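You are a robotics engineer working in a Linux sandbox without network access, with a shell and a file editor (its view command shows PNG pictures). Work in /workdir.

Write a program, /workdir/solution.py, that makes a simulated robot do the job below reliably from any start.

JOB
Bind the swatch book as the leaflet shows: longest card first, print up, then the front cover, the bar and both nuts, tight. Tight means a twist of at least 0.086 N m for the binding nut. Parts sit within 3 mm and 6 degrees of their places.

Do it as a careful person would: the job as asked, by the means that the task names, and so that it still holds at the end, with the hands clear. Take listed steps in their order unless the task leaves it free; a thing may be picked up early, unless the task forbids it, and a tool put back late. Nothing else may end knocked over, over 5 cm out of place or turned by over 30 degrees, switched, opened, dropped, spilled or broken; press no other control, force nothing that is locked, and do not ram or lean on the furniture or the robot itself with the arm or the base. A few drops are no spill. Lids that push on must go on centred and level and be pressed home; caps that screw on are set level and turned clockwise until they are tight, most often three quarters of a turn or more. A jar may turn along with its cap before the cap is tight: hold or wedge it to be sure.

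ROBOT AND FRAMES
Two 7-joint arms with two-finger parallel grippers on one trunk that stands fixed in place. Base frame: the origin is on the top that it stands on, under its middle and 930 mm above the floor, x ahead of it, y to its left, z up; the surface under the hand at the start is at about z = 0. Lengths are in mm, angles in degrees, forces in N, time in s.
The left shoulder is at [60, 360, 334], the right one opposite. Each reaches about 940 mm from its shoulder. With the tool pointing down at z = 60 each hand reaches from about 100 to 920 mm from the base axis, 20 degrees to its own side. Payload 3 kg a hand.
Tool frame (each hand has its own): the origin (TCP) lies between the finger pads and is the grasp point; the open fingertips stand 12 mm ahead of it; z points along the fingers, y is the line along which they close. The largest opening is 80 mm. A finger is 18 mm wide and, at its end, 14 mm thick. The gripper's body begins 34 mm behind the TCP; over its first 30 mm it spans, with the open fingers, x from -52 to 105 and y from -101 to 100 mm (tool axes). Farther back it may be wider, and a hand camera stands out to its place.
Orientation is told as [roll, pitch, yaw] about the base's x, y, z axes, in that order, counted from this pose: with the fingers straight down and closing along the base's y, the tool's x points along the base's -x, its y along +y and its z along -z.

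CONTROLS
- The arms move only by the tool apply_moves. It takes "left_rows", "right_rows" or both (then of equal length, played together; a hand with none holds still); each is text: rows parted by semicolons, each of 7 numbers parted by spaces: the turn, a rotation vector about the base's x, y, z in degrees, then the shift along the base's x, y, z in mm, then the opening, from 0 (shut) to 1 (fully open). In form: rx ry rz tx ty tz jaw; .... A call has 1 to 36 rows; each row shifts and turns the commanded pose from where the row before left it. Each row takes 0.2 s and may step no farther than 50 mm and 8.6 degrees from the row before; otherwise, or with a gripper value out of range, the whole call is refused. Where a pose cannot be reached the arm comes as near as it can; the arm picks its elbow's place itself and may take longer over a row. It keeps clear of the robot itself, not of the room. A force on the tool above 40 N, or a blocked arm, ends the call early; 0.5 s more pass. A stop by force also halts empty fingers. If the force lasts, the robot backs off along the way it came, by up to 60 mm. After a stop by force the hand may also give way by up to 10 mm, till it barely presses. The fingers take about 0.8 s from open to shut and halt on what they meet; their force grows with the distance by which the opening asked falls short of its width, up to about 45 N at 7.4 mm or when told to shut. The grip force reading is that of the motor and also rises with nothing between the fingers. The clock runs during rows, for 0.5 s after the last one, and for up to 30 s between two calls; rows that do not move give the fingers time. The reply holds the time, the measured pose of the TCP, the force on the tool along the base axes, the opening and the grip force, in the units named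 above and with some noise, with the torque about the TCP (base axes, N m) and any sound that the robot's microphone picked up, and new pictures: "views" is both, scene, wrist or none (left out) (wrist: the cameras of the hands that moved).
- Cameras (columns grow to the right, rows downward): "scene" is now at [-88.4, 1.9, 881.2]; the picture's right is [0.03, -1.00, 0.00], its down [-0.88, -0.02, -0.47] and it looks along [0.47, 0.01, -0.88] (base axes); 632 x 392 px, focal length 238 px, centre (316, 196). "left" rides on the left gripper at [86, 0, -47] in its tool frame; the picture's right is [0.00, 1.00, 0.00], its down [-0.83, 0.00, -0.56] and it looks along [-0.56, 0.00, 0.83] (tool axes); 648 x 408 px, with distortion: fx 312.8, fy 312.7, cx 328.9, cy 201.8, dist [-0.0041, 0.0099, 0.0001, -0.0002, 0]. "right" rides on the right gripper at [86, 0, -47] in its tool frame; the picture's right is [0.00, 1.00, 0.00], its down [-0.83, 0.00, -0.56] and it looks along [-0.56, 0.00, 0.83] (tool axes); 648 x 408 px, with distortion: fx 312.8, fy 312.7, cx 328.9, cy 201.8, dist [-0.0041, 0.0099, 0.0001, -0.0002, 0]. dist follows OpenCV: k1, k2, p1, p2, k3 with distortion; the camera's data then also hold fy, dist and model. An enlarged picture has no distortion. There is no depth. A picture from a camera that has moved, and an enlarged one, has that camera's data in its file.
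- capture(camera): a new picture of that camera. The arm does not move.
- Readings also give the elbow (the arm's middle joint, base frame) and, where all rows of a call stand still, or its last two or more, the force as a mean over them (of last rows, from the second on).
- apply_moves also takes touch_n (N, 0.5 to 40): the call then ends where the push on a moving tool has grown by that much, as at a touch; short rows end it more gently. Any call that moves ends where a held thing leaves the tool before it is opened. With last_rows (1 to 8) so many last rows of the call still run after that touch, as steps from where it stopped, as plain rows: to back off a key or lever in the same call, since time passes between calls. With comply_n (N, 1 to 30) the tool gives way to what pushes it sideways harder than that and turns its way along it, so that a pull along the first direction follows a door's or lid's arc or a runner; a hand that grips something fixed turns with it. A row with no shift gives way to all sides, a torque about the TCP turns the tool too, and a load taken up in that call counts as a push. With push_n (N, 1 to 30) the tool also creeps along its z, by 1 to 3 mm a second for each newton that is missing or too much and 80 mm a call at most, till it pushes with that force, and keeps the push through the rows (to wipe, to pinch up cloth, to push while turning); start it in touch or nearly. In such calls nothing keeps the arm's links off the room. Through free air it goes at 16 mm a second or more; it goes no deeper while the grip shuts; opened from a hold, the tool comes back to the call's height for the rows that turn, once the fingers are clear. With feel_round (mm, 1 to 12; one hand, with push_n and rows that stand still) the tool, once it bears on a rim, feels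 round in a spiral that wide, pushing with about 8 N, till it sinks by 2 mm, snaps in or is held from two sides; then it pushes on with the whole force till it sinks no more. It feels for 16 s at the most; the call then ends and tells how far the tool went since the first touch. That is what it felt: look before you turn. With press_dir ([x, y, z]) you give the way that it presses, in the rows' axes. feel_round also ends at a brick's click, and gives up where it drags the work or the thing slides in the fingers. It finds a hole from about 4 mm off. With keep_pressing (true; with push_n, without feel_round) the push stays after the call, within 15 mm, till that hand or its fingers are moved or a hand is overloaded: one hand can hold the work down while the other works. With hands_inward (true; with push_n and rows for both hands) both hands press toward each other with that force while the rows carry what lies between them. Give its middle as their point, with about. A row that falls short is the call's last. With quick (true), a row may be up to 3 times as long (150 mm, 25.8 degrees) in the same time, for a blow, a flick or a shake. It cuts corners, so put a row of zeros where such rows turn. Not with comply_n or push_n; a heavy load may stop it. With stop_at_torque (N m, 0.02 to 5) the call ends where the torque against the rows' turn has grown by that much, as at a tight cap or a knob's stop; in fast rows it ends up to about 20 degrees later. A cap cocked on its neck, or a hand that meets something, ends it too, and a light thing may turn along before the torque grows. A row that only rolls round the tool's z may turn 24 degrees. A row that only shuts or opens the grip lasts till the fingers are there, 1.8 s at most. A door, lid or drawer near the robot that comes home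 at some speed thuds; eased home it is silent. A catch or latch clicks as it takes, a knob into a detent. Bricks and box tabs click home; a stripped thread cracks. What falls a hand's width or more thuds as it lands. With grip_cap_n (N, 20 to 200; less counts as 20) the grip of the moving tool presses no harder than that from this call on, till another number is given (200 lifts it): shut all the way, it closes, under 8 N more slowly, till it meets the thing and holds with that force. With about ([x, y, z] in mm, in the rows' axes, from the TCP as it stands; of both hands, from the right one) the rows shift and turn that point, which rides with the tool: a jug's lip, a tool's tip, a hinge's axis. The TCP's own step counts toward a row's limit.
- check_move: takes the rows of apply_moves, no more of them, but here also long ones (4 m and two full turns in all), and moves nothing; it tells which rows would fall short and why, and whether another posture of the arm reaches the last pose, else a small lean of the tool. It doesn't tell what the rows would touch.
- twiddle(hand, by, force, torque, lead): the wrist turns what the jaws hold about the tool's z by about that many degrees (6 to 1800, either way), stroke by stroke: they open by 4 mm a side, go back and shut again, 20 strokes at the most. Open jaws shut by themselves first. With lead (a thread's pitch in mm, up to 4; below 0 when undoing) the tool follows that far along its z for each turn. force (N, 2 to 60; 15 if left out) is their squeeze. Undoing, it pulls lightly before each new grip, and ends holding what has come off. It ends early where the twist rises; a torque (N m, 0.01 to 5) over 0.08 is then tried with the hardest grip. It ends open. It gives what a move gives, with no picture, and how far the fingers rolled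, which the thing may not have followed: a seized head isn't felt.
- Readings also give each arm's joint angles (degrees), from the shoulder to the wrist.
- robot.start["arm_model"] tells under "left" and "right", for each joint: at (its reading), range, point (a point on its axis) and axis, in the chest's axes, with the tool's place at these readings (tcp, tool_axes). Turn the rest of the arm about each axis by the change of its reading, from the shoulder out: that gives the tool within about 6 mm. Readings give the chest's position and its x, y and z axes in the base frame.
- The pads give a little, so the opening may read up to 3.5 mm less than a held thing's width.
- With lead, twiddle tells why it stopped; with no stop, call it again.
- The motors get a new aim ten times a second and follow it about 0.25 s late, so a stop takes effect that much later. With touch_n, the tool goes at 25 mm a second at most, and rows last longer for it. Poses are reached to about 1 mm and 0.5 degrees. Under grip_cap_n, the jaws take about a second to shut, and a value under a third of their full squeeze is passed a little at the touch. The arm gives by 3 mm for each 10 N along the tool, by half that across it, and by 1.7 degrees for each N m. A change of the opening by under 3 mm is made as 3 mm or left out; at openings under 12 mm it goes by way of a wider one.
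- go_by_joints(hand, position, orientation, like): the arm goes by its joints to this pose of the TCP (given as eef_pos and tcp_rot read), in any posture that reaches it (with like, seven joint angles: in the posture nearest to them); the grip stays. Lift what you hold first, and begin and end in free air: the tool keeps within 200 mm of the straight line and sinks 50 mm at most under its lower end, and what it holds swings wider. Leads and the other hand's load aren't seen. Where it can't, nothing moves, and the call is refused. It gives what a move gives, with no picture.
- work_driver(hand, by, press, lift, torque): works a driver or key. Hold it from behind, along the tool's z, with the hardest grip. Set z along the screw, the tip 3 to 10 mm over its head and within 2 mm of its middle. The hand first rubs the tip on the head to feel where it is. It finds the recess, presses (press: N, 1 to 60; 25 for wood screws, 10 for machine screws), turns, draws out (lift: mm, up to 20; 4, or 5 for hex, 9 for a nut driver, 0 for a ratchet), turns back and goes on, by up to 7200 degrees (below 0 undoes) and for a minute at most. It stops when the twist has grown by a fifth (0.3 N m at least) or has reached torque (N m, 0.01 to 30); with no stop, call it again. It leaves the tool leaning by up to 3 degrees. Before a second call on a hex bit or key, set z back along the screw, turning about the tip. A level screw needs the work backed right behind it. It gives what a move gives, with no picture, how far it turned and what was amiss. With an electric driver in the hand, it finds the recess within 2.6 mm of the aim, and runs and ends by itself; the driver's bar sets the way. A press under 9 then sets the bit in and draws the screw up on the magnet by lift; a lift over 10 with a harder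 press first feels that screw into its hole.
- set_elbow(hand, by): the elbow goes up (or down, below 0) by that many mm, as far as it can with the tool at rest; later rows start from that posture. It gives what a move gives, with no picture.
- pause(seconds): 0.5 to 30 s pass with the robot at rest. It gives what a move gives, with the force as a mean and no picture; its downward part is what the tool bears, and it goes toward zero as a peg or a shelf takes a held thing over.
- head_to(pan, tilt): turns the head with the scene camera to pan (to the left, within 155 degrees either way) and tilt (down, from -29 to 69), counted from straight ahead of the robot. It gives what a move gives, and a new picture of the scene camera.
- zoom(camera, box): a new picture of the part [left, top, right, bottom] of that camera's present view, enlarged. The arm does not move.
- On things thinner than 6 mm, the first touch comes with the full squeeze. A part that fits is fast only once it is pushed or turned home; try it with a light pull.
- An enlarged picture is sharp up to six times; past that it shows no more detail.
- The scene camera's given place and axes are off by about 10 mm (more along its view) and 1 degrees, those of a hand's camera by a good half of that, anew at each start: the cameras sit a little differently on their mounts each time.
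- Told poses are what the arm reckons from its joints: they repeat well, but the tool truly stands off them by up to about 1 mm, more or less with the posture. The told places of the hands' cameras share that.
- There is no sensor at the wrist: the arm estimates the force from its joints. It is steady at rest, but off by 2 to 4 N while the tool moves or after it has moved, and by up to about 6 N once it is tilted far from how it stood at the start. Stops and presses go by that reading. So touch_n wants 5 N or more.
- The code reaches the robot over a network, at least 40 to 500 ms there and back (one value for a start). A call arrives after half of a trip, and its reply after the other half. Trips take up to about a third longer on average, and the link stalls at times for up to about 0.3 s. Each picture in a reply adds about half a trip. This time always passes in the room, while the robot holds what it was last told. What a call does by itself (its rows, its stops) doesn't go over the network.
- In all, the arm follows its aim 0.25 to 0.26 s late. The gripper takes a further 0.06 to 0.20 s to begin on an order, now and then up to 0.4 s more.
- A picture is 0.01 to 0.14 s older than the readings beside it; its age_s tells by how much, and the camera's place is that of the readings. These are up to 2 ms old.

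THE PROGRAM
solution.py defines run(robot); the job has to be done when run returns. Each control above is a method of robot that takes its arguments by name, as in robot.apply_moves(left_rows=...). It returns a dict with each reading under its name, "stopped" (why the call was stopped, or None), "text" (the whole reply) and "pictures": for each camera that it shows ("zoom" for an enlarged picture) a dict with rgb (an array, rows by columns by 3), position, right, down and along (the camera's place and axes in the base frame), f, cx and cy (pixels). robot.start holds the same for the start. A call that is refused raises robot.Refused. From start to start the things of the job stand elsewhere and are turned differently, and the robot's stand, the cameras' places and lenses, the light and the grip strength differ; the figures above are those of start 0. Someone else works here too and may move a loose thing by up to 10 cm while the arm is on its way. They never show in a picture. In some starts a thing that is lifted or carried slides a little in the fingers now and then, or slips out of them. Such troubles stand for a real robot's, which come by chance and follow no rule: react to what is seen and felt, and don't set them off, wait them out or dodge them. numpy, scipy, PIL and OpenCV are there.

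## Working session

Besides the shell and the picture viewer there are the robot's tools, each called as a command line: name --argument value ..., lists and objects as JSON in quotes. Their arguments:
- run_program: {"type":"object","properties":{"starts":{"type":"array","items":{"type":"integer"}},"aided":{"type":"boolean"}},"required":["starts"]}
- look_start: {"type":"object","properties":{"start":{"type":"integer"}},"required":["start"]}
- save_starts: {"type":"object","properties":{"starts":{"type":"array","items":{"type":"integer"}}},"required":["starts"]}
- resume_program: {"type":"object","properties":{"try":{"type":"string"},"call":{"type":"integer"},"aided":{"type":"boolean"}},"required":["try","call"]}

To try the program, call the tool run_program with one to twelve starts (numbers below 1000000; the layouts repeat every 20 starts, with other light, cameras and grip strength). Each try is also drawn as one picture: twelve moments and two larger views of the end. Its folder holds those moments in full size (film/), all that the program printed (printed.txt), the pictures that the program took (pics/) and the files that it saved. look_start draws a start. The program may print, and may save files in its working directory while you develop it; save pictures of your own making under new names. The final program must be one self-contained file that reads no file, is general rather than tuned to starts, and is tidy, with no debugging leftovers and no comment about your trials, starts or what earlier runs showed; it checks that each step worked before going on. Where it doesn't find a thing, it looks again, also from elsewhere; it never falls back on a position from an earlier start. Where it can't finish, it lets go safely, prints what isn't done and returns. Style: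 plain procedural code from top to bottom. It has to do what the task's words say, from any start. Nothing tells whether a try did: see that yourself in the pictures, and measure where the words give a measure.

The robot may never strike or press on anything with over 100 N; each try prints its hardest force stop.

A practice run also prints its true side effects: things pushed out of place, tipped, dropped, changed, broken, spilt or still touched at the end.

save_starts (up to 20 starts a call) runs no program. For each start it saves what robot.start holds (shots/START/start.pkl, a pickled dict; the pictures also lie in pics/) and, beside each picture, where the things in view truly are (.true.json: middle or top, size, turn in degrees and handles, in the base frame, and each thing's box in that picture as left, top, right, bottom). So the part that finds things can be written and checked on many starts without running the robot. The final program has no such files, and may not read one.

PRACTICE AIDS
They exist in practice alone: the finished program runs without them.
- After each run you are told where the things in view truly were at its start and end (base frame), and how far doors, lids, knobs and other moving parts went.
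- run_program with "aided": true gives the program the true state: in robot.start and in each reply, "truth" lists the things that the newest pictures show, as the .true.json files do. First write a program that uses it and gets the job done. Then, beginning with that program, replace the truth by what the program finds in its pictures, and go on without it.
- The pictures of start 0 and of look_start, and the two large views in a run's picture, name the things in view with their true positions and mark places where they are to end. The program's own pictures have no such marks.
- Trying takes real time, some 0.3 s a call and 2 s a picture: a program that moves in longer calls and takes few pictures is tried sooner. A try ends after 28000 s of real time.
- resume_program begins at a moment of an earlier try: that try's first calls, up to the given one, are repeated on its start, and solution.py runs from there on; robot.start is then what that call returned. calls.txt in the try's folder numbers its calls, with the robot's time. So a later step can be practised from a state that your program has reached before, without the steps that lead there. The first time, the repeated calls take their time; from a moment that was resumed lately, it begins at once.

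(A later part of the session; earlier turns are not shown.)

View /tmp/a242.png

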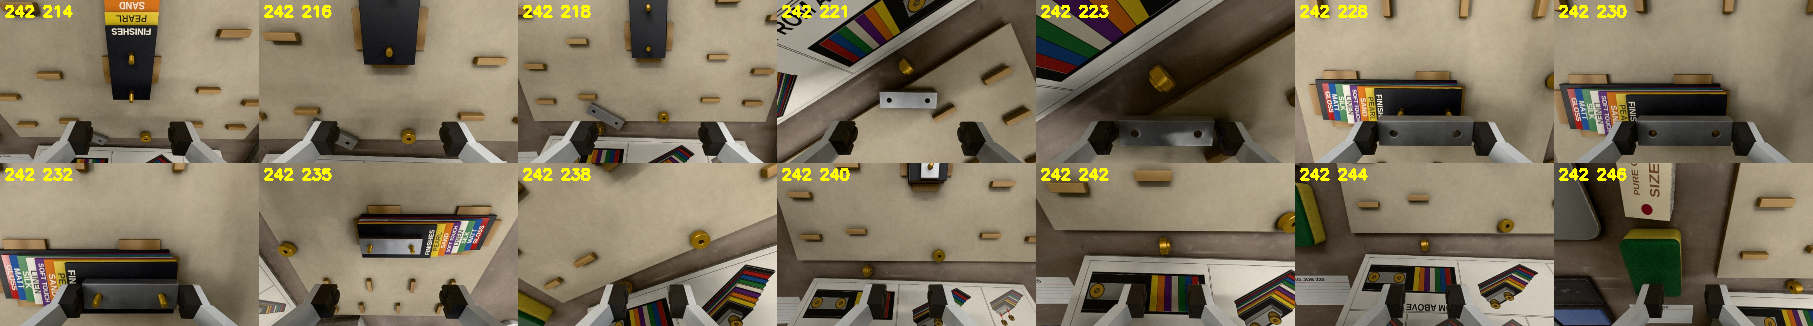

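View /tmp/extra.png

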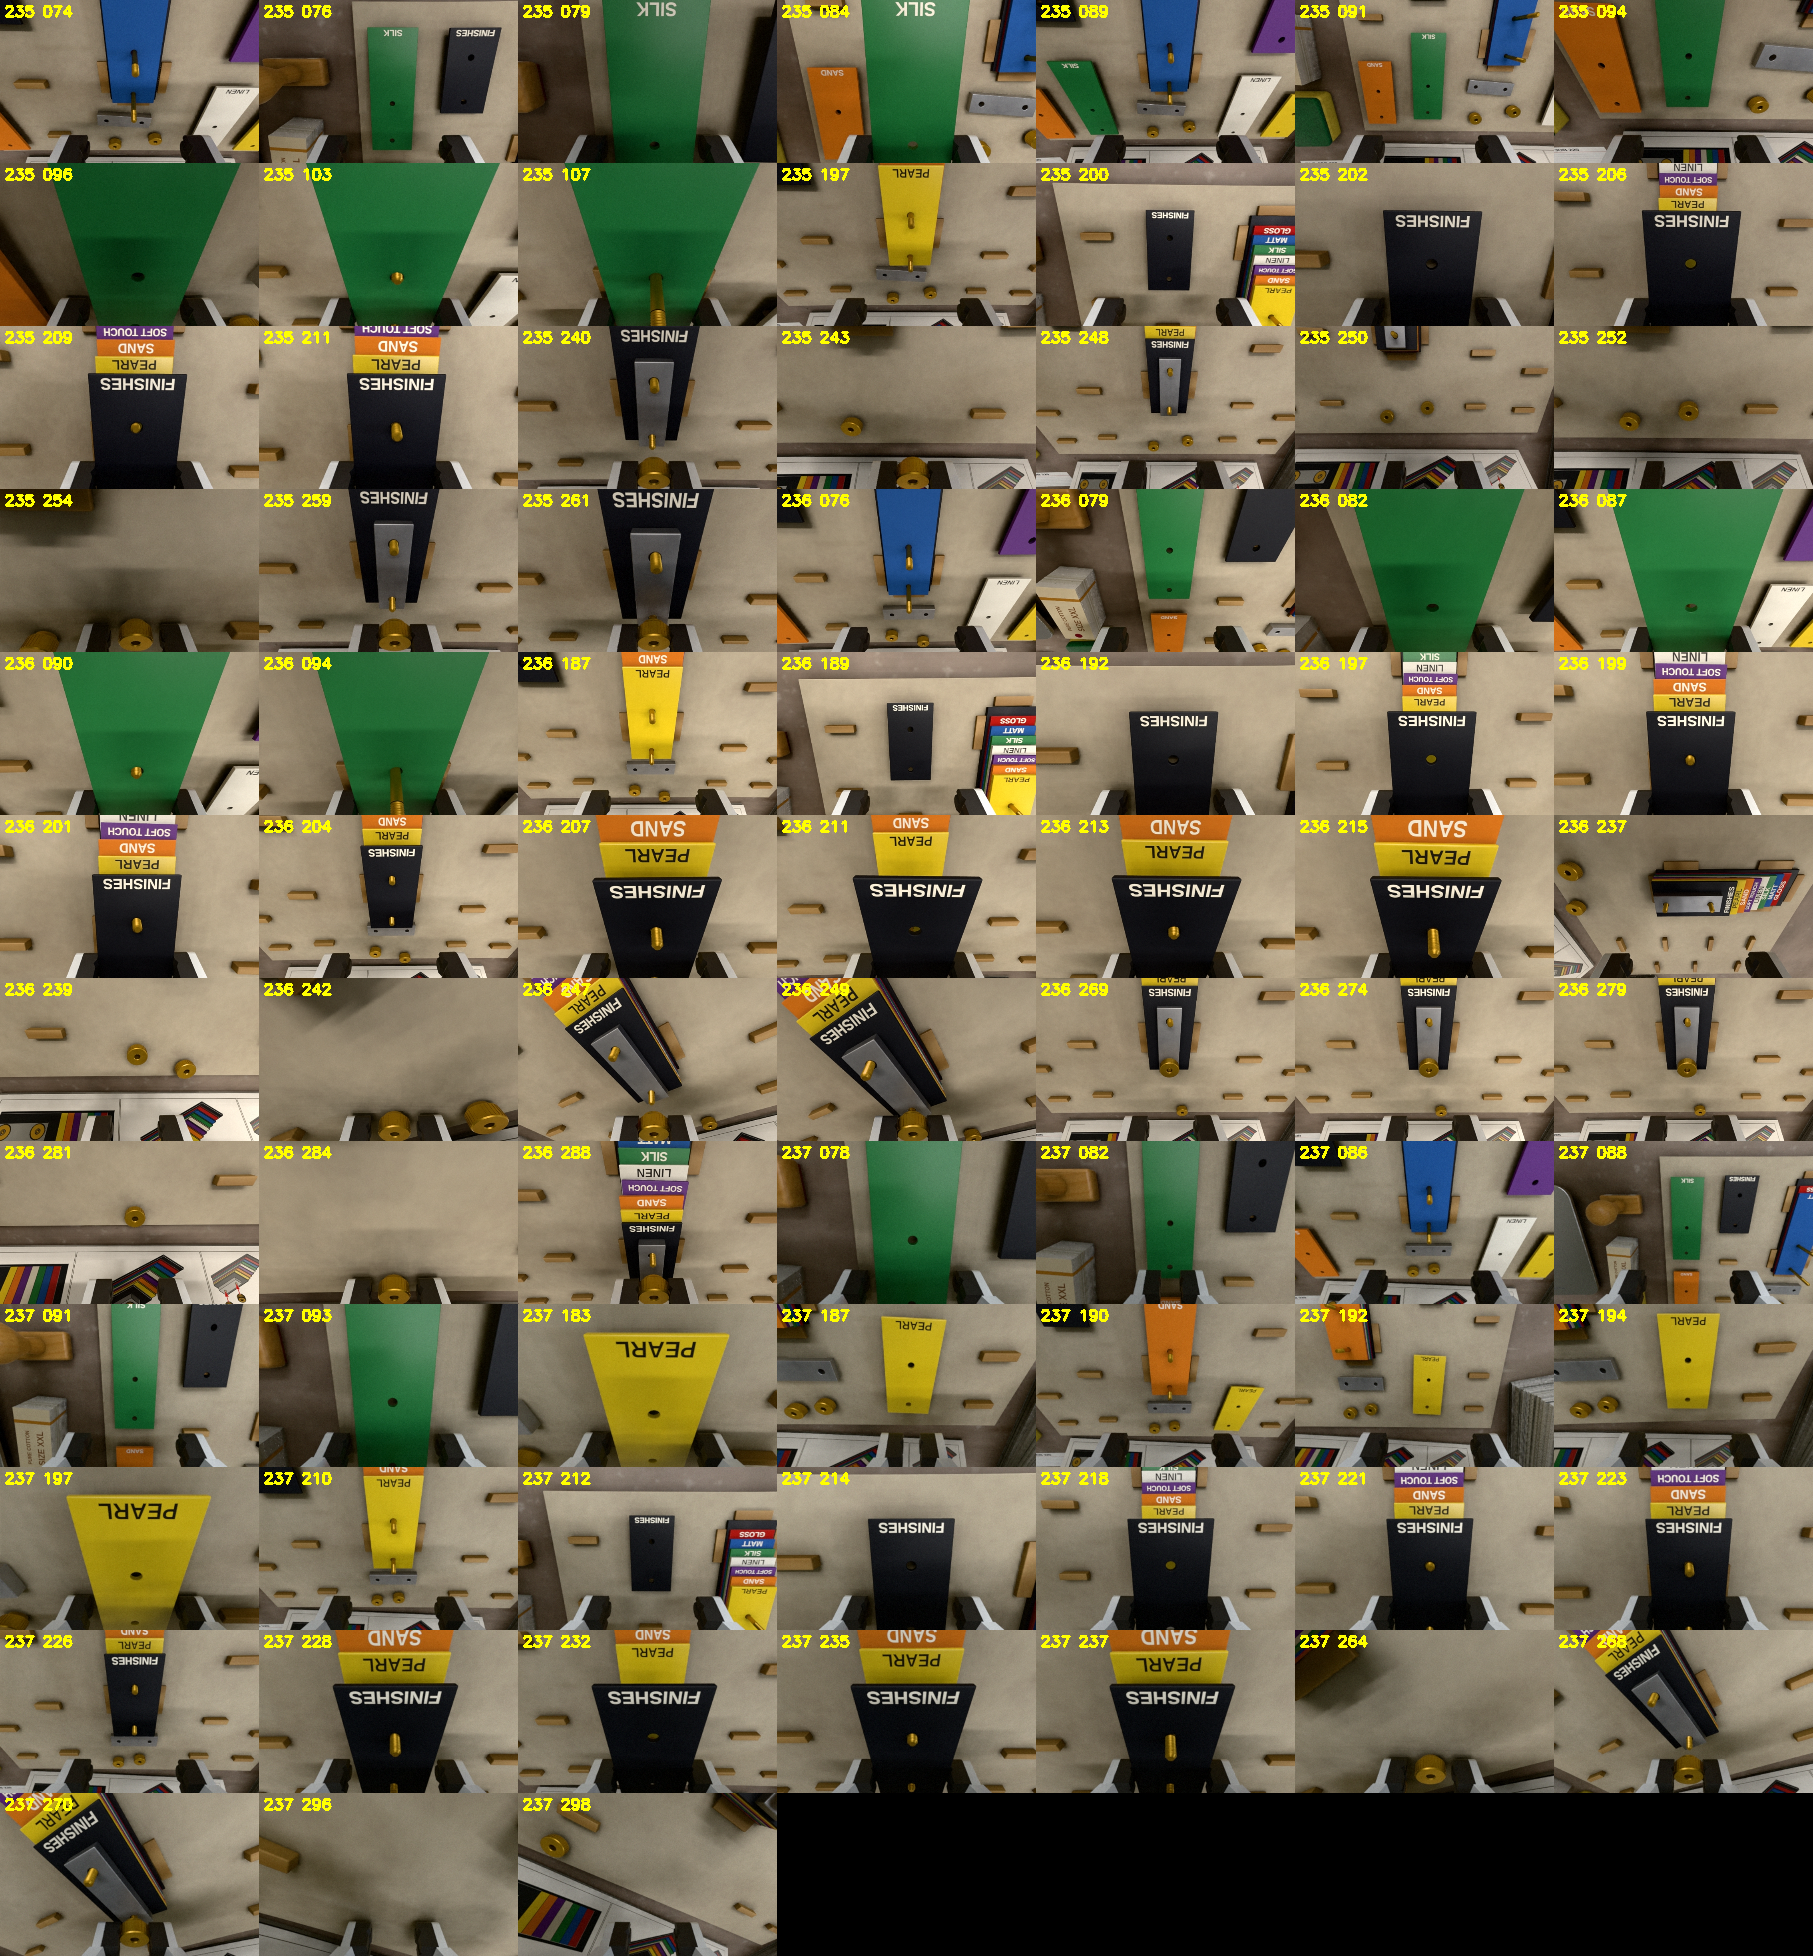

